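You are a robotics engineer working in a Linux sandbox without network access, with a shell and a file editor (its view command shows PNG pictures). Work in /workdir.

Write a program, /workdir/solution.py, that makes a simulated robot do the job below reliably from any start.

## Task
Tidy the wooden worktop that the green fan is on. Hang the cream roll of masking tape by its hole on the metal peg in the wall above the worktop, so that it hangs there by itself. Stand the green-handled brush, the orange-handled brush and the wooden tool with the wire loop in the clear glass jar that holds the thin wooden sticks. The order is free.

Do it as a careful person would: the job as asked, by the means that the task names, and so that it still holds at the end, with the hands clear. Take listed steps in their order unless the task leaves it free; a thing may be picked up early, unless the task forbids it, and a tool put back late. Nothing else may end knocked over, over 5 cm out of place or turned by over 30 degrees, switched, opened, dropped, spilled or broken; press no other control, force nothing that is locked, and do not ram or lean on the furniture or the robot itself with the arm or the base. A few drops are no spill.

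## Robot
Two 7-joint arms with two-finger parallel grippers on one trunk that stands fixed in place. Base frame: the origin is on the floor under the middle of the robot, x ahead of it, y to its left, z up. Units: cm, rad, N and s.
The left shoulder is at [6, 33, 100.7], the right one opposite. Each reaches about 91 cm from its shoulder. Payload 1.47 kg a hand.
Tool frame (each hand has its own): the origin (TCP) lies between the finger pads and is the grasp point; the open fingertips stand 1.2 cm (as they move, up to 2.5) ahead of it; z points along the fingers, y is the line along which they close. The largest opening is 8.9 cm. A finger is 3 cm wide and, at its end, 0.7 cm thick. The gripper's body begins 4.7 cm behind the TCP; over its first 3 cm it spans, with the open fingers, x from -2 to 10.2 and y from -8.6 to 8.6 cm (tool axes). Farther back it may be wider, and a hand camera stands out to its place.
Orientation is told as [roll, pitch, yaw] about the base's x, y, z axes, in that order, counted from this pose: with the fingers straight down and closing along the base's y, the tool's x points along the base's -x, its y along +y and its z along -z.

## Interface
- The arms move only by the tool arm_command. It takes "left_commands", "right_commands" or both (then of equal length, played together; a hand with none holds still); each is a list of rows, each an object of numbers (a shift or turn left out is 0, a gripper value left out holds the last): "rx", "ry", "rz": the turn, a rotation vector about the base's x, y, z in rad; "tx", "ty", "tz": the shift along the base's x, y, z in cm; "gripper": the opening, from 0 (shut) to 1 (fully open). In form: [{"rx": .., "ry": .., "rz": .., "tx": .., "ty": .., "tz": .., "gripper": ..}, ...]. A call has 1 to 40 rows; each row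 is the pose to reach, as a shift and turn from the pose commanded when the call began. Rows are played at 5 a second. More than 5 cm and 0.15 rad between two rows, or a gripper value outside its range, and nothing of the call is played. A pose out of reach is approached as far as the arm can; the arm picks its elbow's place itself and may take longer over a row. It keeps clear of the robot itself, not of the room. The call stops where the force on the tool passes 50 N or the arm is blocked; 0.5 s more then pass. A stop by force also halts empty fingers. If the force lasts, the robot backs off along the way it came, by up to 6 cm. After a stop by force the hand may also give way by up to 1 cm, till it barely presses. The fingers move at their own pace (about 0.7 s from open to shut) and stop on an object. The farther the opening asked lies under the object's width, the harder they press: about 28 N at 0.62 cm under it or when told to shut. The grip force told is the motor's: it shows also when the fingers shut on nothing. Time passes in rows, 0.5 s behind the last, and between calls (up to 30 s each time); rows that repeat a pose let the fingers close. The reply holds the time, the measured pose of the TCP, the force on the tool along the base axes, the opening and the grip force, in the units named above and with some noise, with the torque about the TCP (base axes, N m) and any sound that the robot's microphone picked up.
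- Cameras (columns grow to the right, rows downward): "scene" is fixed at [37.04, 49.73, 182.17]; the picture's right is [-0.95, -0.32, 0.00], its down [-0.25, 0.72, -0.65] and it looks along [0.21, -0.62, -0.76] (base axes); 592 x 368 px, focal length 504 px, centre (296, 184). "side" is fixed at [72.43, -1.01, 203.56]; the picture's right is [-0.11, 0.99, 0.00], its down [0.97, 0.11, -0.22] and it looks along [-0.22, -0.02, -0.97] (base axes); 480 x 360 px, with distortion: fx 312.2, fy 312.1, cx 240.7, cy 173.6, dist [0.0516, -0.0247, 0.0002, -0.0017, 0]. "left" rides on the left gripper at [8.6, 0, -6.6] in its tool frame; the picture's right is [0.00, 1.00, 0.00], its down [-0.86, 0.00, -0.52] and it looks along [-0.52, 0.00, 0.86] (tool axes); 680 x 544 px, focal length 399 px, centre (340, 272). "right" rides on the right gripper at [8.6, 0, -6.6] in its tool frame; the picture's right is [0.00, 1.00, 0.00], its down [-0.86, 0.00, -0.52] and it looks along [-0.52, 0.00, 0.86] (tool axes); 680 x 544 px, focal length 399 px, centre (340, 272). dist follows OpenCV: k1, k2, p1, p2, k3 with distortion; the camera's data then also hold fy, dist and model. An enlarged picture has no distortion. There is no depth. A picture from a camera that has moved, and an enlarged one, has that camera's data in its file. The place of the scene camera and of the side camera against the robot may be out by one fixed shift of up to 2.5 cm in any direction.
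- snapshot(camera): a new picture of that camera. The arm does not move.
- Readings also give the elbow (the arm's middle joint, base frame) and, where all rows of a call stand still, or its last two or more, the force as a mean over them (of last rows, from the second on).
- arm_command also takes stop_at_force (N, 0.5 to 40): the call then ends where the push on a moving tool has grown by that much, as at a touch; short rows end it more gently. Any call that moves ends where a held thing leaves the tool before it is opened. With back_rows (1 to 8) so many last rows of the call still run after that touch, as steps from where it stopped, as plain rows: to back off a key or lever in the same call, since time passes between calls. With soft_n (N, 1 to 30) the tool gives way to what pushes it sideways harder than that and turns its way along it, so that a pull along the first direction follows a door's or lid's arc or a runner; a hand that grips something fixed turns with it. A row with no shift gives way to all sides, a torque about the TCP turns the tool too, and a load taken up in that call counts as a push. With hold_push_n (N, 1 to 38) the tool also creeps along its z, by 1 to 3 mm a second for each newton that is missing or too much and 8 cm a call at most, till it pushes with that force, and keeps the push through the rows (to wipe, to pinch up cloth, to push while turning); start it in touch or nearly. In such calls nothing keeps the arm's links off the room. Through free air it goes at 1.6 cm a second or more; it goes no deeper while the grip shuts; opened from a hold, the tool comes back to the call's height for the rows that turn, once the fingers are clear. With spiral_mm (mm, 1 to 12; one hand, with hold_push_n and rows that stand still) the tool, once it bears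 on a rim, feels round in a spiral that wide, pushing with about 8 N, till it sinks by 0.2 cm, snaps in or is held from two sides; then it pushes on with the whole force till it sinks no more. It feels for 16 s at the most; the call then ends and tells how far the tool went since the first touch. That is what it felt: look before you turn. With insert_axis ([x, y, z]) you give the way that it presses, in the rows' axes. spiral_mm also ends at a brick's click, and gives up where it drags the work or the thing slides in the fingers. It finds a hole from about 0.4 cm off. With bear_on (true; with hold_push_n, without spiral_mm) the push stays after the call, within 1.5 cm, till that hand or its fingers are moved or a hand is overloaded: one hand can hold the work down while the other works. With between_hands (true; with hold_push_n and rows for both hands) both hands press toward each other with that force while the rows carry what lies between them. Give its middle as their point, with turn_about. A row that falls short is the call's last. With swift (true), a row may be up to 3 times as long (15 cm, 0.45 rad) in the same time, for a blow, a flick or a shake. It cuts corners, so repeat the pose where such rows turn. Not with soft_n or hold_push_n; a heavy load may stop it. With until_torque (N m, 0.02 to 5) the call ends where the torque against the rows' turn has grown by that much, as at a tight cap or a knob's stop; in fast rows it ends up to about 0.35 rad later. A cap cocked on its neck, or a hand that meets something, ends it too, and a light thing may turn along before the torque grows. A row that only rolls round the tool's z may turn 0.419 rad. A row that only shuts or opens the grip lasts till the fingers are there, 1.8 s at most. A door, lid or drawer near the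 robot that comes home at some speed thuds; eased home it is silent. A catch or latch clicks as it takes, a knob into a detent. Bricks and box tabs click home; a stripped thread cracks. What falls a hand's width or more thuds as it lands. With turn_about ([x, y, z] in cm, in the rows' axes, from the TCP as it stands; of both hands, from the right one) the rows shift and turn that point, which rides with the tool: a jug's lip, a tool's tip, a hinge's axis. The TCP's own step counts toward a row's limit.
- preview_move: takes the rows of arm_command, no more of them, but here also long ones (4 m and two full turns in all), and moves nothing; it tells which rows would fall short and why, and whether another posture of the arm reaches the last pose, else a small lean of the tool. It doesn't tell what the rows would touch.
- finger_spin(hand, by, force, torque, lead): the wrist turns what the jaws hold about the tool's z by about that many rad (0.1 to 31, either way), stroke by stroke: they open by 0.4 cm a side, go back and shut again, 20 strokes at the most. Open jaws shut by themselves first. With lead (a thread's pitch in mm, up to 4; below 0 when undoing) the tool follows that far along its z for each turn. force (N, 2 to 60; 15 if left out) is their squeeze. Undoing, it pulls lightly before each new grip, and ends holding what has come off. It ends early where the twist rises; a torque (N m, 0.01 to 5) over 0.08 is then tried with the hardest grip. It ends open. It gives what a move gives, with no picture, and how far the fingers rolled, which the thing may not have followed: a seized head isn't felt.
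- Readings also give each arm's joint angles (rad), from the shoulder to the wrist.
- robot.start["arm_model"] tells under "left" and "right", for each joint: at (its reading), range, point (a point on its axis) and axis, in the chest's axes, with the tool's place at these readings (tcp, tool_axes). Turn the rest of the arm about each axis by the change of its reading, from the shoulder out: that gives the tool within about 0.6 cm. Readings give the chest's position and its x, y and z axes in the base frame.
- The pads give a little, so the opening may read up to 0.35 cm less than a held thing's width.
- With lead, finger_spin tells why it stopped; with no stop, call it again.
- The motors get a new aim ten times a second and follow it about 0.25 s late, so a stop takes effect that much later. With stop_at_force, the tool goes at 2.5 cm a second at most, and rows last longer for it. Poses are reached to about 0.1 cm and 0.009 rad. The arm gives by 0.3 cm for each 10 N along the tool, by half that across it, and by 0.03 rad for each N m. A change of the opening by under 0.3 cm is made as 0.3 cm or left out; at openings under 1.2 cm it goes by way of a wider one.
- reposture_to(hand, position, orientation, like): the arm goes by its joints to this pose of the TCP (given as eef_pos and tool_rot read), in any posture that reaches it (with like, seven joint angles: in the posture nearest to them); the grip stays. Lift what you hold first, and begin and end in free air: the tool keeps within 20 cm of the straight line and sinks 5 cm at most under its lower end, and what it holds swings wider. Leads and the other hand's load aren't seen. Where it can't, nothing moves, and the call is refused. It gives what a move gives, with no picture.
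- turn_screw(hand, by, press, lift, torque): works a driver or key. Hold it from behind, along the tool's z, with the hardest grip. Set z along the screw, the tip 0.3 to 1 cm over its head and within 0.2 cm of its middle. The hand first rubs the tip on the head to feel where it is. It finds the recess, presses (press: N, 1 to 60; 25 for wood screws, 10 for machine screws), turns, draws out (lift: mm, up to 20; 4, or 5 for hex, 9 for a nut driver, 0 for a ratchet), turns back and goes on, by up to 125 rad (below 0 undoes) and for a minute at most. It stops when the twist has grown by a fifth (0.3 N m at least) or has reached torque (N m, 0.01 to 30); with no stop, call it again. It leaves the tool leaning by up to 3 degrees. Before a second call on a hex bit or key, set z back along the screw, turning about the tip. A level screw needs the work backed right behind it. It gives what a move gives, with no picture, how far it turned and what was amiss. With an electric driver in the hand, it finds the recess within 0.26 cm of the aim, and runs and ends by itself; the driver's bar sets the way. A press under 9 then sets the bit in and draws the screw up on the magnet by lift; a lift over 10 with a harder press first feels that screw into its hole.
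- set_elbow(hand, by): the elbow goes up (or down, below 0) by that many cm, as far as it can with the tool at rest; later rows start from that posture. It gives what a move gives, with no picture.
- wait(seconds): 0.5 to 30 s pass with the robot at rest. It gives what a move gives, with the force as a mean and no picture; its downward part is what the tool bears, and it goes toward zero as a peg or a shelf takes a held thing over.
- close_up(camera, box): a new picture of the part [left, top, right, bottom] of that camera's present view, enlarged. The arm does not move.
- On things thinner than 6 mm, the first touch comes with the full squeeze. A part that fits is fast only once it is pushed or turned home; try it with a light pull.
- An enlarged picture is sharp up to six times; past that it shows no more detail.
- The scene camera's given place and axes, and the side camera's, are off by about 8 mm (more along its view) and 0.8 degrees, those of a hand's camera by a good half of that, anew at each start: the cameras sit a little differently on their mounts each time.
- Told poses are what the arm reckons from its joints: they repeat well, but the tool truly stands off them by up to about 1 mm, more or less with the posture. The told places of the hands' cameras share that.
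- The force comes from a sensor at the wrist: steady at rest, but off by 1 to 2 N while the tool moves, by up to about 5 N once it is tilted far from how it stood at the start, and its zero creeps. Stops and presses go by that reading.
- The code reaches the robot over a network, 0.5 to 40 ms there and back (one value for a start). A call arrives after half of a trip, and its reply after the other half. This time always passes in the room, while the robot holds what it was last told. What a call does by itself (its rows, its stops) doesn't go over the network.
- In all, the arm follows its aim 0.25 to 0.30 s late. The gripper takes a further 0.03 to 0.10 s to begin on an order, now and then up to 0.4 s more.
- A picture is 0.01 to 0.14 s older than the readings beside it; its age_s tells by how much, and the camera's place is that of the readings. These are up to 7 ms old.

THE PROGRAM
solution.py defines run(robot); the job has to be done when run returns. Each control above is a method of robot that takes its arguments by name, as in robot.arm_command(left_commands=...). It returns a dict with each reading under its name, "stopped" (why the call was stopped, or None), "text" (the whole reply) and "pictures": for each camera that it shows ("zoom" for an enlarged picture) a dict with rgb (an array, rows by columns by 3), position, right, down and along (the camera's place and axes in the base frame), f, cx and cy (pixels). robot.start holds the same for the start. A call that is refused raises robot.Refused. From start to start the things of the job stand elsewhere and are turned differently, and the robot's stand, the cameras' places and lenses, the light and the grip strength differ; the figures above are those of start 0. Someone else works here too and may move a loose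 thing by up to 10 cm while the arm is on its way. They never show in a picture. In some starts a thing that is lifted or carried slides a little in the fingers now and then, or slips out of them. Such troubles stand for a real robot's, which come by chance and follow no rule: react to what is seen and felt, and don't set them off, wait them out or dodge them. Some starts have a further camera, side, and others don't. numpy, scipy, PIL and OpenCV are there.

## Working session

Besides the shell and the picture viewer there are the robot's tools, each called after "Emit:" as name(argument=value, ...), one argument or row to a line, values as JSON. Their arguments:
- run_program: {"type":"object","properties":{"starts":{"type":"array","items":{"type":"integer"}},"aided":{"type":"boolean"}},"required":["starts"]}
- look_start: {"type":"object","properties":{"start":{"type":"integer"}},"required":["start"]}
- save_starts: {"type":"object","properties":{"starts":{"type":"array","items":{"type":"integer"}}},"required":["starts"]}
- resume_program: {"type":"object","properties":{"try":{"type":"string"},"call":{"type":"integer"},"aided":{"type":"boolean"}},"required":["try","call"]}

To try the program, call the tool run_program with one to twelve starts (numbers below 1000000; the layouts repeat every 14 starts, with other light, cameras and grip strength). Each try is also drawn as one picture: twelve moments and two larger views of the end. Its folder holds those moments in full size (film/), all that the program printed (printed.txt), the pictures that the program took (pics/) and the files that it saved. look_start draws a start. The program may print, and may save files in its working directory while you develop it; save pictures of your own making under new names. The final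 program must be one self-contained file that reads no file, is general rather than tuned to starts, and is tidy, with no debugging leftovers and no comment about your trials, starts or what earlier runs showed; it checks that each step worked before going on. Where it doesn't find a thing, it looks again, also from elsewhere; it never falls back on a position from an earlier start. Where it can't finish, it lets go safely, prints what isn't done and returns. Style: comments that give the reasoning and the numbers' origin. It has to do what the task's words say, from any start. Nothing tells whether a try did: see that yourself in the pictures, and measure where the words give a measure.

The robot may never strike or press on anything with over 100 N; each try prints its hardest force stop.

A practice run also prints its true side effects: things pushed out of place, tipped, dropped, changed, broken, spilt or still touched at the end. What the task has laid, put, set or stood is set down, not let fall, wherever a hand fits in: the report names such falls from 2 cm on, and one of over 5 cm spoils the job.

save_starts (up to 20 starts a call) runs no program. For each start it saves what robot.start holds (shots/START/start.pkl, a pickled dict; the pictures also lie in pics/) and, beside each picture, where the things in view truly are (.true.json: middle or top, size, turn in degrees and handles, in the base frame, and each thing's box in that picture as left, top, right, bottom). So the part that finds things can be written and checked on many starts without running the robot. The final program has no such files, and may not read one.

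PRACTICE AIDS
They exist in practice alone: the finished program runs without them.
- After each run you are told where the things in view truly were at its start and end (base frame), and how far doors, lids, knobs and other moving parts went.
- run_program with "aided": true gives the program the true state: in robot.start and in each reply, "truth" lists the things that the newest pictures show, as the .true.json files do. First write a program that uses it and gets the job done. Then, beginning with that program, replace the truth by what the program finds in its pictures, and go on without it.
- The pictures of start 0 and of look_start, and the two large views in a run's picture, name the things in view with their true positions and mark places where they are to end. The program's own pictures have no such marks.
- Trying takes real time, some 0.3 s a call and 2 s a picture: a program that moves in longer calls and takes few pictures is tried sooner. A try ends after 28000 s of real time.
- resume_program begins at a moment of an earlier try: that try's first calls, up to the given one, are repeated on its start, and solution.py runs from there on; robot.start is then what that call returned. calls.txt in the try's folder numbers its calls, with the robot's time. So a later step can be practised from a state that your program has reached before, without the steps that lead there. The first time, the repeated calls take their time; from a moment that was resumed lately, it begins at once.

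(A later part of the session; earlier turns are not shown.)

Emit:
run_program(
  starts=[500015,1013,1027,1008,1009,1010,1011,1012,1014,1015,1016,1017],
  aided=false,
)

```text
start 500015: the program ran to its end; ended at 626 s after 333 calls; force stops 0; side effects: none; picture: runs/031_start500015/film.png
truly, at the start (base frame, cm): masking tape roll middle [53.8, -32.0, 87.9], turned -90.0 degrees; wall peg top [81.5, -5.0, 127.5], turned -90.0 degrees; worn green brush middle [42.4, -24.8, 87.3], turned 90.0 degrees; stick jar top [49.8, -51.0, 87.5], turned -90.0 degrees; worn orange brush middle [54.6, -2.8, 87.3], turned 8.0 degrees; wire loop tool middle [57.8, -46.1, 87.4], turned -90.0 degrees; tap spout middle [71.7, 32.5, 113.0], turned to 0.0 degrees (shut 0.0, open 60.0)
truly, at the end (base frame, cm): masking tape roll middle [81.6, -5.0, 123.5], turned -84.0 degrees; wall peg top [81.5, -5.0, 127.5], turned -90.0 degrees; worn green brush middle [49.9, -51.9, 95.0], turned 80.0 degrees; stick jar top [49.8, -51.0, 87.5], turned -90.0 degrees; worn orange brush middle [48.9, -51.0, 95.0], turned 56.0 degrees; wire loop tool middle [50.8, -51.2, 93.1], turned -92.0 degrees; fan rotor middle [67.8, -15.0, 100.5], turned to -0.0 degrees (shut 0.0, open 360.0); wooden dowel middle [48.6, -51.3, 94.5], turned -172.0 degrees; wooden dowel middle [49.0, -51.6, 94.3], turned -168.0 degrees; wooden dowel middle [49.3, -52.7, 95.0], turned -157.0 degrees; wooden dowel middle [50.0, -52.3, 94.4], turned -35.0 degrees; stick jar middle [49.8, -51.0, 92.3], turned -90.0 degrees; small drying fan middle [68.0, -15.0, 98.0], turned -90.0 degrees; small rings drawer middle [70.5, -39.7, 93.6], slid to 0.0 (shut 0.0, open 8.5); dial middle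 [37.0, -53.0, 91.8], turned to 0.0 degrees (shut 0.0, open 355.0); fan switch middle [64.2, -14.3, 89.6], slid to 0.0 (shut 0.0, open 1.4)
truly, parts that move: tap spout turns from 0 (shut) to 60 (open) degrees: 0 at the start, 0 to 0 on the way, 0 at the end; fan rotor turns from 0 (shut) to 360 (open) degrees: -0 at the start, -0 to -0 on the way, -0 at the end; dial turns from 0 (shut) to 355 (open) degrees: 0 at the start, 0 to 0 on the way, 0 at the end; small rings drawer slides from 0 (shut) to 85 (open) mm: 0 at the start, 0 to 0 on the way, 0 at the end; fan switch slides from 0 (shut) to 14 (open) mm: 0 at the start, 0 to 0 on the way, 0 at the end; small beads drawer slides from 0 (shut) to 85 (open) mm: 0 at the start, 0 to 0 on the way, 0 at the end; small bells drawer slides from 0 (shut) to 85 (open) mm: 0 at the start, 0 to 0 on the way, 0 at the end; small hooks drawer slides from 0 (shut) to 85 (open) mm: 0 at the start, 0 to 0 on the way, 0 at the end

start 1013: the program ran to its end; ended at 581 s after 315 calls; force stops 0; side effects: none; picture: runs/031_start1013/film.png
truly, at the start (base frame, cm): masking tape roll middle [53.8, -32.0, 87.9], turned -90.0 degrees; wall peg top [81.5, -5.0, 127.5], turned -90.0 degrees; worn green brush middle [42.4, -24.8, 87.3], turned 90.0 degrees; stick jar top [49.8, -51.0, 87.5], turned -90.0 degrees; worn orange brush middle [54.6, -2.8, 87.3], turned 8.0 degrees; wire loop tool middle [57.8, -46.1, 87.4], turned -90.0 degrees; tap spout middle [71.7, 32.5, 113.0], turned to 0.0 degrees (shut 0.0, open 60.0)
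truly, at the end (base frame, cm): masking tape roll middle [81.7, -5.0, 123.5], turned -84.0 degrees; wall peg top [81.5, -5.0, 127.5], turned -90.0 degrees; worn green brush middle [49.6, -51.6, 94.9], turned 57.0 degrees; stick jar top [49.8, -51.0, 87.5], turned -90.0 degrees; worn orange brush middle [49.1, -51.0, 95.0], turned 50.0 degrees; wire loop tool middle [48.8, -50.3, 93.1], turned -132.0 degrees; fan rotor middle [67.8, -15.0, 100.5], turned to -0.0 degrees (shut 0.0, open 360.0); wooden dowel middle [48.8, -51.2, 94.4], turned -160.0 degrees; wooden dowel middle [49.0, -51.6, 94.3], turned -160.0 degrees; wooden dowel middle [49.3, -52.6, 95.0], turned -156.0 degrees; wooden dowel middle [50.2, -52.2, 94.4], turned -38.0 degrees; stick jar middle [49.8, -51.0, 92.3], turned -90.0 degrees; small drying fan middle [68.0, -15.0, 98.0], turned -90.0 degrees; small rings drawer middle [70.5, -39.7, 93.6], slid to 0.0 (shut 0.0, open 8.5); dial middle [37.0, -53.0, 91.8], turned to 0.0 degrees (shut 0.0, open 355.0); small drying fan plug middle [83.8, -29.0, 103.0], turned -90.0 degrees
truly, parts that move: tap spout turns from 0 (shut) to 60 (open) degrees: 0 at the start, 0 to 0 on the way, 0 at the end; fan rotor turns from 0 (shut) to 360 (open) degrees: -0 at the start, -0 to -0 on the way, -0 at the end; fan switch slides from 0 (shut) to 14 (open) mm: 0 at the start, 0 to 0 on the way, 0 at the end; small rings drawer slides from 0 (shut) to 85 (open) mm: 0 at the start, 0 to 0 on the way, 0 at the end; dial turns from 0 (shut) to 355 (open) degrees: 0 at the start, 0 to 0 on the way, 0 at the end; small beads drawer slides from 0 (shut) to 85 (open) mm: 0 at the start, 0 to 0 on the way, 0 at the end; small bells drawer slides from 0 (shut) to 85 (open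) mm: 0 at the start, 0 to 0 on the way, 0 at the end; small hooks drawer slides from 0 (shut) to 85 (open) mm: 0 at the start, 0 to 0 on the way, 0 at the end

start 1027: the program ran to its end; ended at 621 s after 335 calls; force stops 0; side effects: none; picture: runs/031_start1027/film.png
truly, at the start (base frame, cm): masking tape roll middle [53.8, -32.0, 87.9], turned -90.0 degrees; wall peg top [81.5, -5.0, 127.5], turned -90.0 degrees; worn green brush middle [42.4, -24.8, 87.3], turned 90.0 degrees; stick jar top [49.8, -51.0, 87.5], turned -90.0 degrees; worn orange brush middle [54.6, -2.8, 87.3], turned 8.0 degrees; wire loop tool middle [57.8, -46.1, 87.4], turned -90.0 degrees; tap spout middle [71.7, 32.5, 113.0], turned to 0.0 degrees (shut 0.0, open 60.0)
truly, at the end (base frame, cm): masking tape roll middle [81.5, -5.1, 123.5], turned -85.0 degrees; wall peg top [81.5, -5.0, 127.5], turned -90.0 degrees; worn green brush middle [50.0, -51.9, 94.8], turned 92.0 degrees; stick jar top [49.8, -51.0, 87.5], turned -90.0 degrees; worn orange brush middle [50.2, -51.2, 95.1], turned 84.0 degrees; wire loop tool middle [50.7, -51.2, 93.1], turned -91.0 degrees; fan rotor middle [67.8, -15.0, 100.5], turned to -0.0 degrees (shut 0.0, open 360.0); wooden dowel middle [48.7, -51.4, 94.4], turned -168.0 degrees; wooden dowel middle [49.0, -51.7, 94.4], turned -165.0 degrees; wooden dowel middle [49.3, -52.7, 95.0], turned -159.0 degrees; wooden dowel middle [50.1, -52.3, 94.4], turned -33.0 degrees; stick jar middle [49.8, -51.0, 92.3], turned -90.0 degrees; small drying fan middle [68.0, -15.0, 98.0], turned -90.0 degrees; small rings drawer middle [70.5, -39.7, 93.6], slid to 0.0 (shut 0.0, open 8.5); dial middle [37.0, -53.0, 91.8], turned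 to 0.0 degrees (shut 0.0, open 355.0); small drying fan plug middle [83.8, -29.0, 103.0], turned -90.0 degrees
truly, parts that move: tap spout turns from 0 (shut) to 60 (open) degrees: 0 at the start, 0 to 0 on the way, 0 at the end; fan rotor turns from 0 (shut) to 360 (open) degrees: -0 at the start, -0 to -0 on the way, -0 at the end; fan switch slides from 0 (shut) to 14 (open) mm: 0 at the start, 0 to 0 on the way, 0 at the end; small rings drawer slides from 0 (shut) to 85 (open) mm: 0 at the start, 0 to 0 on the way, 0 at the end; dial turns from 0 (shut) to 355 (open) degrees: 0 at the start, 0 to 0 on the way, 0 at the end; small beads drawer slides from 0 (shut) to 85 (open) mm: 0 at the start, 0 to 0 on the way, 0 at the end; small bells drawer slides from 0 (shut) to 85 (open) mm: 0 at the start, 0 to 0 on the way, 0 at the end; small hooks drawer slides from 0 (shut) to 85 (open) mm: 0 at the start, 0 to 0 on the way, 0 at the end

start 1008: the program ran to its end; ended at 538 s after 296 calls; force stops 0; side effects: none; picture: runs/031_start1008/film.png
truly, at the start (base frame, cm): masking tape roll middle [58.8, -27.0, 87.9], turned -90.0 degrees; wall peg top [86.5, 0.0, 127.5], turned -90.0 degrees; worn green brush middle [53.2, -17.9, 87.3], turned -166.0 degrees; stick jar top [54.8, -46.0, 87.5], turned -90.0 degrees; worn orange brush middle [47.6, 1.0, 87.3], turned 127.0 degrees; wire loop tool middle [46.2, -37.4, 87.4], turned 149.0 degrees; tap spout middle [76.7, 37.5, 113.0], turned to 0.0 degrees (shut 0.0, open 60.0)
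truly, at the end (base frame, cm): masking tape roll middle [86.8, -0.1, 123.4], turned -85.0 degrees; wall peg top [86.5, 0.0, 127.5], turned -90.0 degrees; worn green brush middle [54.9, -46.9, 94.8], turned 97.0 degrees; stick jar top [54.8, -46.0, 87.5], turned -90.0 degrees; worn orange brush middle [54.9, -45.0, 95.5], turned 76.0 degrees; wire loop tool middle [55.6, -45.9, 93.0], turned -93.0 degrees; fan rotor middle [72.8, -10.0, 100.5], turned to -0.0 degrees (shut 0.0, open 360.0); wooden dowel middle [53.7, -46.5, 94.5], turned -162.0 degrees; wooden dowel middle [54.0, -46.8, 94.4], turned -160.0 degrees; wooden dowel middle [54.3, -47.7, 95.0], turned -159.0 degrees; wooden dowel middle [55.1, -47.3, 94.4], turned -31.0 degrees; stick jar middle [54.8, -46.0, 92.3], turned -90.0 degrees; small drying fan middle [73.0, -10.0, 98.0], turned -90.0 degrees; small rings drawer middle [75.5, -34.7, 93.6], slid to 0.0 (shut 0.0, open 8.5); dial middle [42.0, -48.0, 91.8], turned to 0.0 degrees (shut 0.0, open 355.0); fan switch middle [69.2, -9.3, 89.6], slid to 0.0 (shut 0.0, open 1.4)
truly, parts that move: tap spout turns from 0 (shut) to 60 (open) degrees: 0 at the start, 0 to 0 on the way, 0 at the end; fan rotor turns from 0 (shut) to 360 (open) degrees: -0 at the start, -0 to -0 on the way, -0 at the end; fan switch slides from 0 (shut) to 14 (open) mm: 0 at the start, 0 to 0 on the way, 0 at the end; small rings drawer slides from 0 (shut) to 85 (open) mm: 0 at the start, 0 to 0 on the way, 0 at the end; dial turns from 0 (shut) to 355 (open) degrees: 0 at the start, 0 to 0 on the way, 0 at the end; small beads drawer slides from 0 (shut) to 85 (open) mm: 0 at the start, 0 to 0 on the way, 0 at the end; small bells drawer slides from 0 (shut) to 85 (open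) mm: 0 at the start, 0 to 0 on the way, 0 at the end; small hooks drawer slides from 0 (shut) to 85 (open) mm: 0 at the start, 0 to 0 on the way, 0 at the end

start 1009: the program ran to its end; ended at 900 s after 490 calls; force stops 0; side effects: none; picture: runs/031_start1009/film.png
truly, at the start (base frame, cm): masking tape roll middle [53.8, -22.0, 87.9], turned -90.0 degrees; wall peg top [81.5, 5.0, 127.5], turned -90.0 degrees; worn green brush middle [47.1, 6.1, 87.3], turned 144.0 degrees; stick jar top [49.8, -41.0, 87.5], turned -90.0 degrees; worn orange brush middle [34.9, -13.6, 87.3], turned 7.0 degrees; wire loop tool middle [59.6, -38.8, 87.4], turned 110.0 degrees; tap spout middle [71.7, 42.5, 113.0], turned to 0.0 degrees (shut 0.0, open 60.0)
truly, at the end (base frame, cm): masking tape roll middle [81.3, 5.0, 123.5], turned -83.0 degrees; wall peg top [81.5, 5.0, 127.5], turned -90.0 degrees; worn green brush middle [48.2, -40.7, 95.0], turned 43.0 degrees; stick jar top [49.8, -41.0, 87.5], turned -90.0 degrees; worn orange brush middle [49.1, -41.0, 95.0], turned 33.0 degrees; wire loop tool middle [49.3, -39.6, 93.0], turned -164.0 degrees; fan rotor middle [67.8, -5.0, 100.5], turned to -0.0 degrees (shut 0.0, open 360.0); wooden dowel middle [48.8, -41.2, 94.4], turned -155.0 degrees; wooden dowel middle [49.1, -41.5, 94.3], turned -153.0 degrees; wooden dowel middle [49.3, -42.6, 95.0], turned -156.0 degrees; wooden dowel middle [50.2, -42.1, 94.4], turned -39.0 degrees; stick jar middle [49.8, -41.0, 92.3], turned -90.0 degrees; small drying fan middle [68.0, -5.0, 98.0], turned -90.0 degrees; small rings drawer middle [70.5, -29.7, 93.6], slid to 0.0 (shut 0.0, open 8.5); dial middle [37.0, -43.0, 91.8], turned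 to 0.0 degrees (shut 0.0, open 355.0); fan switch middle [64.2, -4.3, 89.6], slid to 0.0 (shut 0.0, open 1.4)
truly, parts that move: tap spout turns from 0 (shut) to 60 (open) degrees: 0 at the start, 0 to 0 on the way, 0 at the end; fan rotor turns from 0 (shut) to 360 (open) degrees: -0 at the start, -0 to -0 on the way, -0 at the end; fan switch slides from 0 (shut) to 14 (open) mm: 0 at the start, 0 to 0 on the way, 0 at the end; dial turns from 0 (shut) to 355 (open) degrees: 0 at the start, 0 to 0 on the way, 0 at the end; small rings drawer slides from 0 (shut) to 85 (open) mm: 0 at the start, 0 to 0 on the way, 0 at the end; small beads drawer slides from 0 (shut) to 85 (open) mm: 0 at the start, 0 to 0 on the way, 0 at the end; small bells drawer slides from 0 (shut) to 85 (open) mm: 0 at the start, 0 to 0 on the way, 0 at the end; small hooks drawer slides from 0 (shut) to 85 (open) mm: 0 at the start, 0 to 0 on the way, 0 at the end
Setback with the wire loop tool: stopped in row 7 (right hand): the held thing left the tool; the commanded pose is now the measured one

start 1010: the program ran to its end; ended at 495 s after 273 calls; force stops 0; side effects: none; picture: runs/031_start1010/film.png
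truly, at the start (base frame, cm): masking tape roll middle [53.8, -27.0, 87.9], turned -90.0 degrees; wall peg top [81.5, 0.0, 127.5], turned -90.0 degrees; worn green brush middle [44.9, -3.0, 87.3], turned 123.0 degrees; stick jar top [49.8, -46.0, 87.5], turned -90.0 degrees; worn orange brush middle [40.4, -19.9, 87.3], turned -108.0 degrees; wire loop tool middle [51.8, -35.7, 87.4], turned 179.0 degrees; tap spout middle [71.7, 37.5, 113.0], turned to 0.0 degrees (shut 0.0, open 60.0)
truly, at the end (base frame, cm): masking tape roll middle [81.8, 0.0, 123.4], turned -82.0 degrees; wall peg top [81.5, 0.0, 127.5], turned -90.0 degrees; worn green brush middle [50.5, -46.9, 95.2], turned 87.0 degrees; stick jar top [49.8, -46.0, 87.5], turned -90.0 degrees; worn orange brush middle [49.5, -46.6, 94.9], turned 60.0 degrees; wire loop tool middle [49.2, -45.4, 93.0], turned -122.0 degrees; fan rotor middle [67.8, -10.0, 100.5], turned to -0.0 degrees (shut 0.0, open 360.0); wooden dowel middle [48.7, -46.4, 94.4], turned -162.0 degrees; wooden dowel middle [49.0, -46.6, 94.4], turned -160.0 degrees; wooden dowel middle [49.3, -47.7, 95.0], turned -157.0 degrees; wooden dowel middle [50.2, -47.2, 94.4], turned -35.0 degrees; stick jar middle [49.8, -46.0, 92.3], turned -90.0 degrees; small drying fan middle [68.0, -10.0, 98.0], turned -90.0 degrees; small rings drawer middle [70.5, -34.7, 93.6], slid to 0.0 (shut 0.0, open 8.5); dial middle [37.0, -48.0, 91.8], turned to 0.0 degrees (shut 0.0, open 355.0); fan switch middle [64.2, -9.3, 89.6], slid to 0.0 (shut 0.0, open 1.4)
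truly, parts that move: tap spout turns from 0 (shut) to 60 (open) degrees: 0 at the start, 0 to 0 on the way, 0 at the end; fan rotor turns from 0 (shut) to 360 (open) degrees: -0 at the start, -0 to -0 on the way, -0 at the end; dial turns from 0 (shut) to 355 (open) degrees: 0 at the start, 0 to 0 on the way, 0 at the end; small rings drawer slides from 0 (shut) to 85 (open) mm: 0 at the start, 0 to 0 on the way, 0 at the end; fan switch slides from 0 (shut) to 14 (open) mm: 0 at the start, 0 to 0 on the way, 0 at the end; small beads drawer slides from 0 (shut) to 85 (open) mm: 0 at the start, 0 to 0 on the way, 0 at the end; small bells drawer slides from 0 (shut) to 85 (open) mm: 0 at the start, 0 to 0 on the way, 0 at the end; small hooks drawer slides from 0 (shut) to 85 (open) mm: 0 at the start, 0 to 0 on the way, 0 at the end

start 1011: the program ran to its end; ended at 612 s after 330 calls; force stops 0; side effects: none; picture: runs/031_start1011/film.png
truly, at the start (base frame, cm): masking tape roll middle [53.8, -22.0, 87.9], turned -90.0 degrees; wall peg top [81.5, 5.0, 127.5], turned -90.0 degrees; worn green brush middle [36.4, 6.2, 87.3], turned -177.0 degrees; stick jar top [49.8, -41.0, 87.5], turned -90.0 degrees; worn orange brush middle [64.1, 7.6, 87.3], turned 168.0 degrees; wire loop tool middle [59.2, -37.9, 87.4], turned 70.0 degrees
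truly, at the end (base frame, cm): masking tape roll middle [81.4, 5.0, 123.5], turned -84.0 degrees; wall peg top [81.5, 5.0, 127.5], turned -90.0 degrees; worn green brush middle [49.8, -40.7, 95.2], turned 68.0 degrees; stick jar top [49.8, -41.0, 87.5], turned -90.0 degrees; worn orange brush middle [48.7, -41.1, 95.0], turned 61.0 degrees; wire loop tool middle [50.5, -41.0, 93.0], turned -55.0 degrees; fan rotor middle [67.8, -5.0, 100.5], turned to -0.0 degrees (shut 0.0, open 360.0); wooden dowel middle [48.6, -41.4, 94.5], turned -164.0 degrees; wooden dowel middle [49.0, -41.7, 94.4], turned -159.0 degrees; wooden dowel middle [49.3, -42.7, 95.0], turned -157.0 degrees; wooden dowel middle [50.1, -42.3, 94.4], turned -36.0 degrees; stick jar middle [49.8, -41.0, 92.3], turned -90.0 degrees; small drying fan middle [68.0, -5.0, 98.0], turned -90.0 degrees; small rings drawer middle [70.5, -29.7, 93.6], slid to 0.0 (shut 0.0, open 8.5); dial middle [37.0, -43.0, 91.8], turned to 0.0 degrees (shut 0.0, open 355.0); wooden bead middle [67.3, -35.6, 93.1], turned -90.0 degrees
truly, parts that move: fan rotor turns from 0 (shut) to 360 (open) degrees: -0 at the start, -0 to -0 on the way, -0 at the end; fan switch slides from 0 (shut) to 14 (open) mm: 0 at the start, 0 to 0 on the way, 0 at the end; dial turns from 0 (shut) to 355 (open) degrees: 0 at the start, 0 to 0 on the way, 0 at the end; small rings drawer slides from 0 (shut) to 85 (open) mm: 0 at the start, 0 to 0 on the way, 0 at the end; tap spout turns from 0 (shut) to 60 (open) degrees: 0 at the start, 0 to 0 on the way, 0 at the end; small beads drawer slides from 0 (shut) to 85 (open) mm: 0 at the start, 0 to 0 on the way, 0 at the end; small bells drawer slides from 0 (shut) to 85 (open) mm: 0 at the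 start, 0 to 0 on the way, 0 at the end; top drawer slides from 0 (shut) to 445 (open) mm: 0 at the start, 0 to 0 on the way, 0 at the end

start 1012: the program ran to its end; ended at 620 s after 339 calls; force stops 0; side effects: none; picture: runs/031_start1012/film.png
truly, at the start (base frame, cm): masking tape roll middle [53.8, -27.0, 87.9], turned -90.0 degrees; wall peg top [81.5, 0.0, 127.5], turned -90.0 degrees; worn green brush middle [38.2, -11.0, 87.3], turned 168.0 degrees; stick jar top [49.8, -46.0, 87.5], turned -90.0 degrees; worn orange brush middle [48.7, -2.7, 87.3], turned 156.0 degrees; wire loop tool middle [53.8, -38.0, 87.4], turned -29.0 degrees; tap spout middle [71.7, 37.5, 113.0], turned to 0.0 degrees (shut 0.0, open 60.0)
truly, at the end (base frame, cm): masking tape roll middle [81.9, 0.1, 123.4], turned -83.0 degrees; wall peg top [81.5, 0.0, 127.5], turned -90.0 degrees; worn green brush middle [48.9, -46.0, 94.9], turned 43.0 degrees; stick jar top [49.8, -46.0, 87.5], turned -90.0 degrees; worn orange brush middle [48.1, -45.7, 95.2], turned 41.0 degrees; wire loop tool middle [50.5, -46.2, 93.1], turned -56.0 degrees; fan rotor middle [67.8, -10.0, 100.5], turned to -0.0 degrees (shut 0.0, open 360.0); wooden dowel middle [48.6, -46.5, 94.5], turned -171.0 degrees; wooden dowel middle [49.0, -46.8, 94.4], turned -168.0 degrees; wooden dowel middle [49.3, -47.8, 95.0], turned -162.0 degrees; wooden dowel middle [50.2, -47.4, 94.4], turned -29.0 degrees; stick jar middle [49.8, -46.0, 92.3], turned -90.0 degrees; small drying fan middle [68.0, -10.0, 98.0], turned -90.0 degrees; small rings drawer middle [70.5, -34.7, 93.6], slid to 0.0 (shut 0.0, open 8.5); dial middle [37.0, -48.0, 91.8], turned to 0.0 degrees (shut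 0.0, open 355.0); fan switch middle [64.2, -9.3, 89.6], slid to 0.0 (shut 0.0, open 1.4)
truly, parts that move: tap spout turns from 0 (shut) to 60 (open) degrees: 0 at the start, 0 to 0 on the way, 0 at the end; fan rotor turns from 0 (shut) to 360 (open) degrees: -0 at the start, -0 to -0 on the way, -0 at the end; fan switch slides from 0 (shut) to 14 (open) mm: 0 at the start, 0 to 0 on the way, 0 at the end; small rings drawer slides from 0 (shut) to 85 (open) mm: 0 at the start, 0 to 0 on the way, 0 at the end; dial turns from 0 (shut) to 355 (open) degrees: 0 at the start, 0 to 0 on the way, 0 at the end; small beads drawer slides from 0 (shut) to 85 (open) mm: 0 at the start, 0 to 0 on the way, 0 at the end; small bells drawer slides from 0 (shut) to 85 (open) mm: 0 at the start, 0 to 0 on the way, 0 at the end; small hooks drawer slides from 0 (shut) to 85 (open) mm: 0 at the start, 0 to 0 on the way, 0 at the end

start 1014: the program ran to its end; ended at 566 s after 304 calls; force stops 0; side effects: none; picture: runs/031_start1014/film.png
truly, at the start (base frame, cm): masking tape roll middle [48.8, -22.0, 87.9], turned -90.0 degrees; wall peg top [76.5, 5.0, 127.5], turned -90.0 degrees; worn green brush middle [36.8, 4.6, 87.3], turned 90.0 degrees; stick jar top [44.8, -41.0, 87.5], turned -90.0 degrees; worn orange brush middle [50.8, -1.0, 87.3], turned 109.0 degrees; wire loop tool middle [50.5, -32.7, 87.4], turned -145.0 degrees
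truly, at the end (base frame, cm): masking tape roll middle [76.5, 5.0, 123.5], turned -84.0 degrees; wall peg top [76.5, 5.0, 127.5], turned -90.0 degrees; worn green brush middle [46.4, -41.5, 95.0], turned 102.0 degrees; stick jar top [44.8, -41.0, 87.5], turned -90.0 degrees; worn orange brush middle [44.2, -41.4, 95.0], turned 64.0 degrees; wire loop tool middle [45.4, -41.1, 93.1], turned -81.0 degrees; fan rotor middle [62.8, -5.0, 100.5], turned to -0.0 degrees (shut 0.0, open 360.0); wooden dowel middle [43.5, -41.2, 94.6], turned -174.0 degrees; wooden dowel middle [43.8, -41.6, 94.4], turned -171.0 degrees; wooden dowel middle [44.3, -42.7, 95.0], turned -158.0 degrees; wooden dowel middle [44.9, -42.3, 94.4], turned -38.0 degrees; stick jar middle [44.8, -41.0, 92.3], turned -90.0 degrees; small drying fan middle [63.0, -5.0, 98.0], turned -90.0 degrees; small rings drawer middle [65.5, -29.7, 93.6], slid to 0.0 (shut 0.0, open 8.5); dial middle [32.0, -43.0, 91.8], turned to 0.0 degrees (shut 0.0, open 355.0); fan switch middle [59.2, -4.3, 89.6], slid to 0.0 (shut 0.0, open 1.4)
truly, parts that move: fan rotor turns from 0 (shut) to 360 (open) degrees: -0 at the start, -0 to -0 on the way, -0 at the end; fan switch slides from 0 (shut) to 14 (open) mm: 0 at the start, 0 to 0 on the way, 0 at the end; dial turns from 0 (shut) to 355 (open) degrees: 0 at the start, 0 to 0 on the way, 0 at the end; small rings drawer slides from 0 (shut) to 85 (open) mm: 0 at the start, 0 to 0 on the way, 0 at the end; tap spout turns from 0 (shut) to 60 (open) degrees: 0 at the start, 0 to 0 on the way, 0 at the end; small beads drawer slides from 0 (shut) to 85 (open) mm: 0 at the start, 0 to 0 on the way, 0 at the end; small bells drawer slides from 0 (shut) to 85 (open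) mm: 0 at the start, 0 to 0 on the way, 0 at the end; small hooks drawer slides from 0 (shut) to 85 (open) mm: 0 at the start, 0 to 0 on the way, 0 at the end

start 1015: the program ran to its end; ended at 631 s after 337 calls; force stops 0; side effects: none; picture: runs/031_start1015/film.png
truly, at the start (base frame, cm): masking tape roll middle [48.8, -27.0, 87.9], turned -90.0 degrees; wall peg top [76.5, 0.0, 127.5], turned -90.0 degrees; worn green brush middle [49.1, -9.0, 87.3], turned 133.0 degrees; stick jar top [44.8, -46.0, 87.5], turned -90.0 degrees; worn orange brush middle [40.0, 1.0, 87.3], turned 170.0 degrees; wire loop tool middle [60.9, -23.1, 87.4], turned -21.0 degrees; tap spout middle [66.7, 37.5, 113.0], turned to 0.0 degrees (shut 0.0, open 60.0); cold tap middle [74.5, 31.1, 93.1], turned to 0.0 degrees (shut 0.0, open 85.0); hot tap middle [74.5, 43.9, 93.1], turned to 0.0 degrees (shut 0.0, open 85.0)
truly, at the end (base frame, cm): masking tape roll middle [76.9, -0.1, 123.4], turned -86.0 degrees; wall peg top [76.5, 0.0, 127.5], turned -90.0 degrees; worn green brush middle [44.1, -46.2, 94.9], turned 38.0 degrees; stick jar top [44.8, -46.0, 87.5], turned -90.0 degrees; worn orange brush middle [43.9, -45.6, 95.0], turned 35.0 degrees; wire loop tool middle [43.5, -45.2, 93.1], turned -141.0 degrees; fan rotor middle [62.8, -10.0, 100.5], turned to -0.0 degrees (shut 0.0, open 360.0); wooden dowel middle [43.7, -46.4, 94.5], turned -161.0 degrees; wooden dowel middle [44.1, -46.6, 94.4], turned -157.0 degrees; wooden dowel middle [44.3, -47.6, 95.0], turned -156.0 degrees; wooden dowel middle [45.2, -47.2, 94.4], turned -37.0 degrees; stick jar middle [44.8, -46.0, 92.3], turned -90.0 degrees; small drying fan middle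 [63.0, -10.0, 98.0], turned -90.0 degrees; small rings drawer middle [65.5, -34.7, 93.6], slid to 0.0 (shut 0.0, open 8.5); dial middle [32.0, -48.0, 91.8], turned to 0.0 degrees (shut 0.0, open 355.0); small drying fan plug middle [78.8, -24.0, 103.0], turned -90.0 degrees
truly, parts that move: tap spout turns from 0 (shut) to 60 (open) degrees: 0 at the start, 0 to 0 on the way, 0 at the end; cold tap turns from 0 (shut) to 85 (open) degrees: 0 at the start, 0 to 0 on the way, 0 at the end; hot tap turns from 0 (shut) to 85 (open) degrees: 0 at the start, 0 to 0 on the way, 0 at the end; fan rotor turns from 0 (shut) to 360 (open) degrees: -0 at the start, -0 to -0 on the way, -0 at the end; small rings drawer slides from 0 (shut) to 85 (open) mm: 0 at the start, 0 to 0 on the way, 0 at the end; dial turns from 0 (shut) to 355 (open) degrees: 0 at the start, 0 to 0 on the way, 0 at the end; fan switch slides from 0 (shut) to 14 (open) mm: 0 at the start, 0 to 0 on the way, 0 at the end; small beads drawer slides from 0 (shut) to 85 (open) mm: 0 at the start, 0 to 0 on the way, 0 at the end

start 1016: the program ran to its end; ended at 679 s after 378 calls; force stops 0; side effects: none; picture: runs/031_start1016/film.png
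truly, at the start (base frame, cm): masking tape roll middle [53.8, -22.0, 87.9], turned -90.0 degrees; wall peg top [81.5, 5.0, 127.5], turned -90.0 degrees; worn green brush middle [51.8, 5.7, 87.3], turned -168.0 degrees; stick jar top [49.8, -41.0, 87.5], turned -90.0 degrees; worn orange brush middle [31.1, -8.8, 87.3], turned 134.0 degrees; wire loop tool middle [40.5, -22.5, 87.4], turned -82.0 degrees; tap spout middle [71.7, 42.5, 113.0], turned to 0.0 degrees (shut 0.0, open 60.0)
truly, at the end (base frame, cm): masking tape roll middle [81.8, 5.0, 123.4], turned -87.0 degrees; wall peg top [81.5, 5.0, 127.5], turned -90.0 degrees; worn green brush middle [49.9, -41.9, 94.9], turned 74.0 degrees; stick jar top [49.8, -41.0, 87.5], turned -90.0 degrees; worn orange brush middle [49.7, -41.0, 95.2], turned 71.0 degrees; wire loop tool middle [49.1, -40.6, 93.1], turned -111.0 degrees; fan rotor middle [67.8, -5.0, 100.5], turned to -0.0 degrees (shut 0.0, open 360.0); wooden dowel middle [48.5, -41.5, 94.5], turned -162.0 degrees; wooden dowel middle [49.0, -41.6, 94.4], turned -158.0 degrees; wooden dowel middle [49.3, -42.7, 95.0], turned -156.0 degrees; wooden dowel middle [50.1, -42.2, 94.4], turned -37.0 degrees; stick jar middle [49.8, -41.0, 92.3], turned -90.0 degrees; small drying fan middle [68.0, -5.0, 98.0], turned -90.0 degrees; small rings drawer middle [70.5, -29.7, 93.6], slid to 0.0 (shut 0.0, open 8.5); dial middle [37.0, -43.0, 91.8], turned to 0.0 degrees (shut 0.0, open 355.0); small drying fan plug middle [83.8, -19.0, 103.0], turned -90.0 degrees
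truly, parts that move: tap spout turns from 0 (shut) to 60 (open) degrees: 0 at the start, 0 to 0 on the way, 0 at the end; fan rotor turns from 0 (shut) to 360 (open) degrees: -0 at the start, -0 to -0 on the way, -0 at the end; dial turns from 0 (shut) to 355 (open) degrees: 0 at the start, 0 to 0 on the way, 0 at the end; fan switch slides from 0 (shut) to 14 (open) mm: 0 at the start, 0 to 0 on the way, 0 at the end; small rings drawer slides from 0 (shut) to 85 (open) mm: 0 at the start, 0 to 0 on the way, 0 at the end; small beads drawer slides from 0 (shut) to 85 (open) mm: 0 at the start, 0 to 0 on the way, 0 at the end; small bells drawer slides from 0 (shut) to 85 (open) mm: 0 at the start, 0 to 0 on the way, 0 at the end; small hooks drawer slides from 0 (shut) to 85 (open) mm: 0 at the start, 0 to 0 on the way, 0 at the end
Setback with the roll of tape: stopped in row 6 (right hand): the held thing left the tool; the commanded pose is now the measured one

start 1017: the program ran to its end; ended at 619 s after 330 calls; force stops 0; side effects: none; picture: runs/031_start1017/film.png
truly, at the start (base frame, cm): masking tape roll middle [53.8, -22.0, 87.9], turned -90.0 degrees; wall peg top [81.5, 5.0, 127.5], turned -90.0 degrees; worn green brush middle [36.5, -9.6, 87.3], turned -173.0 degrees; stick jar top [49.8, -41.0, 87.5], turned -90.0 degrees; worn orange brush middle [54.7, -5.1, 87.3], turned 77.0 degrees; wire loop tool middle [55.8, -32.9, 87.4], turned 18.0 degrees; tap spout middle [71.7, 42.5, 113.0], turned to 0.0 degrees (shut 0.0, open 60.0)
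truly, at the end (base frame, cm): masking tape roll middle [81.8, 5.0, 123.4], turned -85.0 degrees; wall peg top [81.5, 5.0, 127.5], turned -90.0 degrees; worn green brush middle [49.7, -41.9, 94.8], turned 62.0 degrees; stick jar top [49.8, -41.0, 87.5], turned -90.0 degrees; worn orange brush middle [49.3, -41.3, 95.0], turned 62.0 degrees; wire loop tool middle [49.0, -40.3, 93.1], turned -127.0 degrees; fan rotor middle [67.8, -5.0, 100.5], turned to -0.0 degrees (shut 0.0, open 360.0); wooden dowel middle [48.7, -41.2, 94.4], turned -160.0 degrees; wooden dowel middle [49.0, -41.6, 94.4], turned -160.0 degrees; wooden dowel middle [49.3, -42.6, 95.0], turned -156.0 degrees; wooden dowel middle [50.2, -42.2, 94.4], turned -38.0 degrees; stick jar middle [49.8, -41.0, 92.3], turned -90.0 degrees; small drying fan middle [68.0, -5.0, 98.0], turned -90.0 degrees; small rings drawer middle [70.5, -29.7, 93.6], slid to 0.0 (shut 0.0, open 8.5); dial middle [37.0, -43.0, 91.8], turned to 0.0 degrees (shut 0.0, open 355.0); fan switch middle [64.2, -4.3, 89.6], slid to 0.0 (shut 0.0, open 1.4)
truly, parts that move: tap spout turns from 0 (shut) to 60 (open) degrees: 0 at the start, 0 to 0 on the way, 0 at the end; fan rotor turns from 0 (shut) to 360 (open) degrees: -0 at the start, -0 to -0 on the way, -0 at the end; fan switch slides from 0 (shut) to 14 (open) mm: 0 at the start, 0 to 0 on the way, 0 at the end; dial turns from 0 (shut) to 355 (open) degrees: 0 at the start, 0 to 0 on the way, 0 at the end; small rings drawer slides from 0 (shut) to 85 (open) mm: 0 at the start, 0 to 0 on the way, 0 at the end; small beads drawer slides from 0 (shut) to 85 (open) mm: 0 at the start, 0 to 0 on the way, 0 at the end; small bells drawer slides from 0 (shut) to 85 (open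) mm: 0 at the start, 0 to 0 on the way, 0 at the end; small hooks drawer slides from 0 (shut) to 85 (open) mm: 0 at the start, 0 to 0 on the way, 0 at the end
```

```bash
cd /workdir && ls runs | tail -15 && for d in runs/031_start*; do echo "== $d"; grep -E "ODD|PRESS|left elbow|^.*end " $d/log.txt | head -12; done
```

```text
028_start500015
029_start500015
030_start500015
031_start1008
031_start1009
031_start1010
031_start1011
031_start1012
031_start1013
031_start1014
031_start1015
031_start1016
031_start1017
031_start1027
031_start500015
== runs/031_start1008
    0 c1 v-1 left elbow reposture_to: at=[-3.49,32.7,128.9] tcp=[18.14,32.99,137.2]
== runs/031_start1009
    0 c1 v-1 left elbow reposture_to: at=[-3.5,33.6,128.9] tcp=[18.05,32.94,137.26]
== runs/031_start1010
    0 c1 v-1 left elbow reposture_to: at=[-3.49,32.49,128.9] tcp=[18.16,33.03,137.23]
== runs/031_start1011
    0 c1 v-1 left elbow reposture_to: at=[-3.62,32.91,128.9] tcp=[18.07,33.04,137.22]
== runs/031_start1012
    0 c1 v-1 left elbow reposture_to: at=[-3.5,33.0,128.91] tcp=[18.13,33.0,137.23]
== runs/031_start1013
    0 c1 v-1 left elbow reposture_to: at=[-3.29,33.7,129.01] tcp=[18.16,33.0,137.25]
== runs/031_start1014
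    0 c1 v-1 left elbow reposture_to: at=[-3.4,32.87,128.89] tcp=[18.23,32.96,137.22]
== runs/031_start1015
    0 c1 v-1 left elbow reposture_to: at=[-3.5,33.09,128.89] tcp=[18.15,32.95,137.27]
== runs/031_start1016
    0 c1 v-1 left elbow reposture_to: at=[-3.4,32.71,128.91] tcp=[18.13,32.97,137.25]
== runs/031_start1017
    0 c1 v-1 left elbow reposture_to: at=[-3.51,32.61,128.89] tcp=[18.12,33.0,137.22]
== runs/031_start1027
    0 c1 v-1 left elbow reposture_to: at=[-3.51,33.1,128.89] tcp=[18.05,33.02,137.23]
== runs/031_start500015
    0 c1 v-1 left elbow reposture_to: at=[-3.47,32.98,128.89] tcp=[18.07,33.0,137.27]
```

```bash
cd /workdir && tail -5 runs/031_start1008/log.txt; echo; cat dev/build.py; echo; grep -n "#DEV" src/*.py | head -60; ls src dev
```

```text
  527 c286 v65 straightened: now=[0.23,0.15,0.09,1.69,-0.82,1.49,0.91] st=None
  527 c287 v66 stands: s=[0.32,0.18,0.5]
  531 c290 v67 stands: s=[0.21,0.42,0.48]
  533 c293 v68 stands: s=[0.21,0.41,0.48]
  538 c296 v69 end: real=811.72 relbow_min=[-12.9,-51.72,118.29] relbow_max=[28.61,-17.21,130.52]

import glob,sys
src=''.join(open(f).read() for f in sorted(glob.glob('src/p*.py')))
if sys.argv[1:]==['final']:
    src=''.join(l for l in src.splitlines(True) if not l.rstrip().endswith('#DEV'))
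else: src+=open('dev/hook.py').read()
open('solution.py','w').write(src); compile(src,'solution.py','exec'); print(len(src.splitlines()),'lines')

src/p2c_tools.py:151:    note("tool held", gain=gain / tool.handle, start=along[start], end=along[end] - tool.handle, skew=middle[start], step=steps[end]) #DEV
src/p3_hand.py:218:        note("straighten", was=joints, to=upright, dev=max(np.linalg.norm(p[0] - self.pose[0]) for p in swerve), room=min(clearance(pose, self.opening, solids, load) for pose in swerve)) #DEV
src/p3_hand.py:226:            note("straightened", now=self.reading["right_joint angles"], st=self.reading["stopped"]) #DEV
src/p4_scene.py:129:        note("survey", roll=self.roll, rs=score, **{t.name[:4]: (p[0][0], p[1]) for t, p in finds.items()}) #DEV
src/p4_scene.py:168:            note("tool look", tool=tool.name, s=score, centre=place[0] + place[1] * tool.length / 2, yaw=np.degrees(bearing(place[1]))) #DEV
src/p4_scene.py:196:        note("peg", peg=middle, miss=miss, s=[f[1] for f in fits]) #DEV
src/p4_scene.py:204:        note("jar side", s=score, d=jar - self.jar) #DEV
src/p4_scene.py:219:            note("jar top", jar=jar, s=score) #DEV
src/p4_scene.py:232:        note("grip", w=hand.opening) #DEV
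src/p5_roll.py:32:    note("roll look", roll=roll, s=score) #DEV
src/p5_roll.py:79:    note("roll held", s=best, xz=values[:2], tip=np.degrees(values[2]), k=values[3], w=scene.hand.opening, j=scene.hand.reading["right_joint angles"]) #DEV
src/p5_roll.py:119:    note("roll lowered", by=(pose[0] - hand.pose[0]), touched=touched, F=hand.reading["right_wrist_force"], w=hand.opening, j=hand.reading["right_joint angles"]) #DEV
src/p5_roll.py:143:        note("roll hangs", s=best, at=values) #DEV
src/p6_stand.py:81:    note("glimpse", s=score, aside=np.cross(direction, shift)[2], along=shift @ direction) #DEV
src/p6_stand.py:98:        note("grasp", tool=tool.name, s=grasp.along, jar=grasp.for_jar, ang=np.degrees(hand_angles(grasp.pose)), op=grasp.opening, room=room_for(grasp, scene.solids("worktop", tool.name)), j=hand.reading["right_joint angles"]) #DEV
src/p6_stand.py:104:        note("touch", dz=hand.pose[0][2] - grasp.pose[0][2]) #DEV
src/p6_stand.py:138:    scene.picture() #DEV
src/p6_stand.py:141:    note("laid", centre=centre, yaw=np.degrees(bearing(place[1]))) #DEV
src/p6_stand.py:173:    note("sides", best=[(int(round(np.degrees(s))), cost(s)) for s in sides[:4]]) #DEV
src/p6_stand.py:215:    note("   est in hand", at=held[0] + held[1] * tool.length / 2, w=scene.hand.opening) #DEV
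src/p6_stand.py:223:    scene.picture() #DEV
src/p6_stand.py:229:    note("inserted", side=np.degrees(side), touched=touched, foot=hand.pose[0] + hand.pose[1] @ held[0] - scene.jar, depth=depth) #DEV
src/p6_stand.py:270:        note("stands", s=[standing_score(t, view, scene.jar) for t in TOOLS]) #DEV
src/p7_run.py:53:    if scene.top: scene.picture() #DEV
dev:
base.py
base2.py
build.py
cal14.pkl
cal15.pkl
cal16.pkl
cal17.pkl
cal18.pkl
cal19.pkl
cal20.pkl
cal21.pkl
cal22.pkl
cal23.pkl
cal24.pkl
cal25.pkl
ds.py
ends.png
ends.py
f1.txt
f2.txt
fake.py
faults.py
faults2.py
final_v1.py
final_v2.py
final_v3.py
final_v3_check.py
g.py
hook.py
inhand.pkl
inhand.py
lib_new.py
lib_tmp.py
load.py
m1.png
m2.png
mont.py
o1.txt
o2.txt
pairs12.pkl
pics.py
replay.py
rl.py
scores.pkl
src_bak1
src_bak2
src_bak3
src_bak4
src_bak5
sub.py
sum.sh
t.py
t1.py
t2.py
t_500015.py
t_57722.py
t_69315.py
t_bot.py
t_cal.py
t_cal2.py
t_cal3.py
t_cal4.py
t_fan.py
t_fan2.py
t_fan3.py
t_fan4.py
t_fix5.py
t_fp.py
t_fp2.py
t_gate.py
t_held.py
t_inhand.py
t_inhand2.py
t_jar.py
t_jarmap.py
t_park.py
t_rollmap.py
t_scores.py
t_scores2.py
t_st.py
t_warm.py

src:
p1_geometry.py
p2a_calib.py
p2b_worktop.py
p2c_tools.py
p2d_round.py
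p3_hand.py
p4_scene.py
p5_roll.py
p6_stand.py
p7_run.py
```

```bash
cd /workdir && for d in runs/031_start*; do echo "== $d: $(grep -c . $d/log.txt) lines; $(grep -ciE 'lean' $d/log.txt $d/printed.txt $d/calls.txt | tr '\n' ' ')"; tail -2 $d/log.txt; done
```

```text
== runs/031_start1008: 117 lines; runs/031_start1008/log.txt:0 runs/031_start1008/printed.txt:0 runs/031_start1008/calls.txt:0 
  533 c293 v68 stands: s=[0.21,0.41,0.48]
  538 c296 v69 end: real=811.72 relbow_min=[-12.9,-51.72,118.29] relbow_max=[28.61,-17.21,130.52]
== runs/031_start1009: 207 lines; runs/031_start1009/log.txt:0 runs/031_start1009/printed.txt:0 runs/031_start1009/calls.txt:0 
  896 c487 v114 stands: s=[0.5,0.16,0.51]
  900 c490 v115 end: real=1289.31 relbow_min=[-17.9,-54.91,108.71] relbow_max=[24.61,-11.91,130.52]
== runs/031_start1010: 115 lines; runs/031_start1010/log.txt:0 runs/031_start1010/printed.txt:0 runs/031_start1010/calls.txt:0 
  491 c270 v64 stands: s=[0.38,0.33,0.32]
  495 c273 v65 end: real=751.67 relbow_min=[-16.79,-54.0,115.39] relbow_max=[24.2,-7.38,130.51]
== runs/031_start1011: 137 lines; runs/031_start1011/log.txt:0 runs/031_start1011/printed.txt:0 runs/031_start1011/calls.txt:0 
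  607 c327 v74 stands: s=[0.28,0.44,0.52]
  612 c330 v75 end: real=897.54 relbow_min=[-17.9,-54.88,104.8] relbow_max=[24.39,-5.6,130.52]
== runs/031_start1012: 137 lines; runs/031_start1012/log.txt:0 runs/031_start1012/printed.txt:0 runs/031_start1012/calls.txt:0 
  615 c336 v76 stands: s=[0.18,0.56,0.43]
  620 c339 v77 end: real=925.44 relbow_min=[-17.11,-54.01,118.11] relbow_max=[26.11,-20.11,130.52]
== runs/031_start1013: 134 lines; runs/031_start1013/log.txt:0 runs/031_start1013/printed.txt:0 runs/031_start1013/calls.txt:0 
  576 c312 v71 stands: s=[0.32,0.38,0.51]
  581 c315 v72 end: real=873.09 relbow_min=[-18.99,-60.91,99.4] relbow_max=[25.79,-14.39,130.52]
== runs/031_start1014: 131 lines; runs/031_start1014/log.txt:0 runs/031_start1014/printed.txt:0 runs/031_start1014/calls.txt:0 
  566 c304 v69 straightened: now=[0.37,-0.5,0.01,1.76,0.0,1.48,0.0] st=None
  566 c304 v69 end: real=854.02 relbow_min=[-20.3,-57.7,112.59] relbow_max=[25.01,-14.0,130.52]
== runs/031_start1015: 145 lines; runs/031_start1015/log.txt:0 runs/031_start1015/printed.txt:0 runs/031_start1015/calls.txt:0 
  631 c337 v75 straightened: now=[0.24,-0.55,0.0,1.78,0.0,1.51,-0.0] st=None
  631 c337 v75 end: real=919.91 relbow_min=[-19.59,-60.0,110.58] relbow_max=[19.4,-12.7,130.52]
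== runs/031_start1016: 155 lines; runs/031_start1016/log.txt:0 runs/031_start1016/printed.txt:0 runs/031_start1016/calls.txt:0 
  674 c375 v86 stands: s=[0.37,0.26,0.47]
  679 c378 v87 end: real=995.60 relbow_min=[-17.99,-54.78,117.39] relbow_max=[25.39,-15.1,130.41]
== runs/031_start1017: 124 lines; runs/031_start1017/log.txt:0 runs/031_start1017/printed.txt:0 runs/031_start1017/calls.txt:0 
  614 c327 v73 stands: s=[0.38,0.34,0.46]
  619 c330 v74 end: real=913.91 relbow_min=[-17.88,-53.1,117.11] relbow_max=[24.59,-17.7,130.52]
== runs/031_start1027: 149 lines; runs/031_start1027/log.txt:0 runs/031_start1027/printed.txt:0 runs/031_start1027/calls.txt:0 
  617 c332 v76 stands: s=[0.22,0.42,0.52]
  622 c335 v77 end: real=924.49 relbow_min=[-18.98,-60.91,99.7] relbow_max=[22.0,-9.7,130.51]
== runs/031_start500015: 145 lines; runs/031_start500015/log.txt:0 runs/031_start500015/printed.txt:0 runs/031_start500015/calls.txt:0 
  622 c330 v76 stands: s=[0.2,0.39,0.45]
  626 c333 v77 end: real=936.32 relbow_min=[-14.39,-55.81,109.21] relbow_max=[28.22,-9.69,130.52]
```

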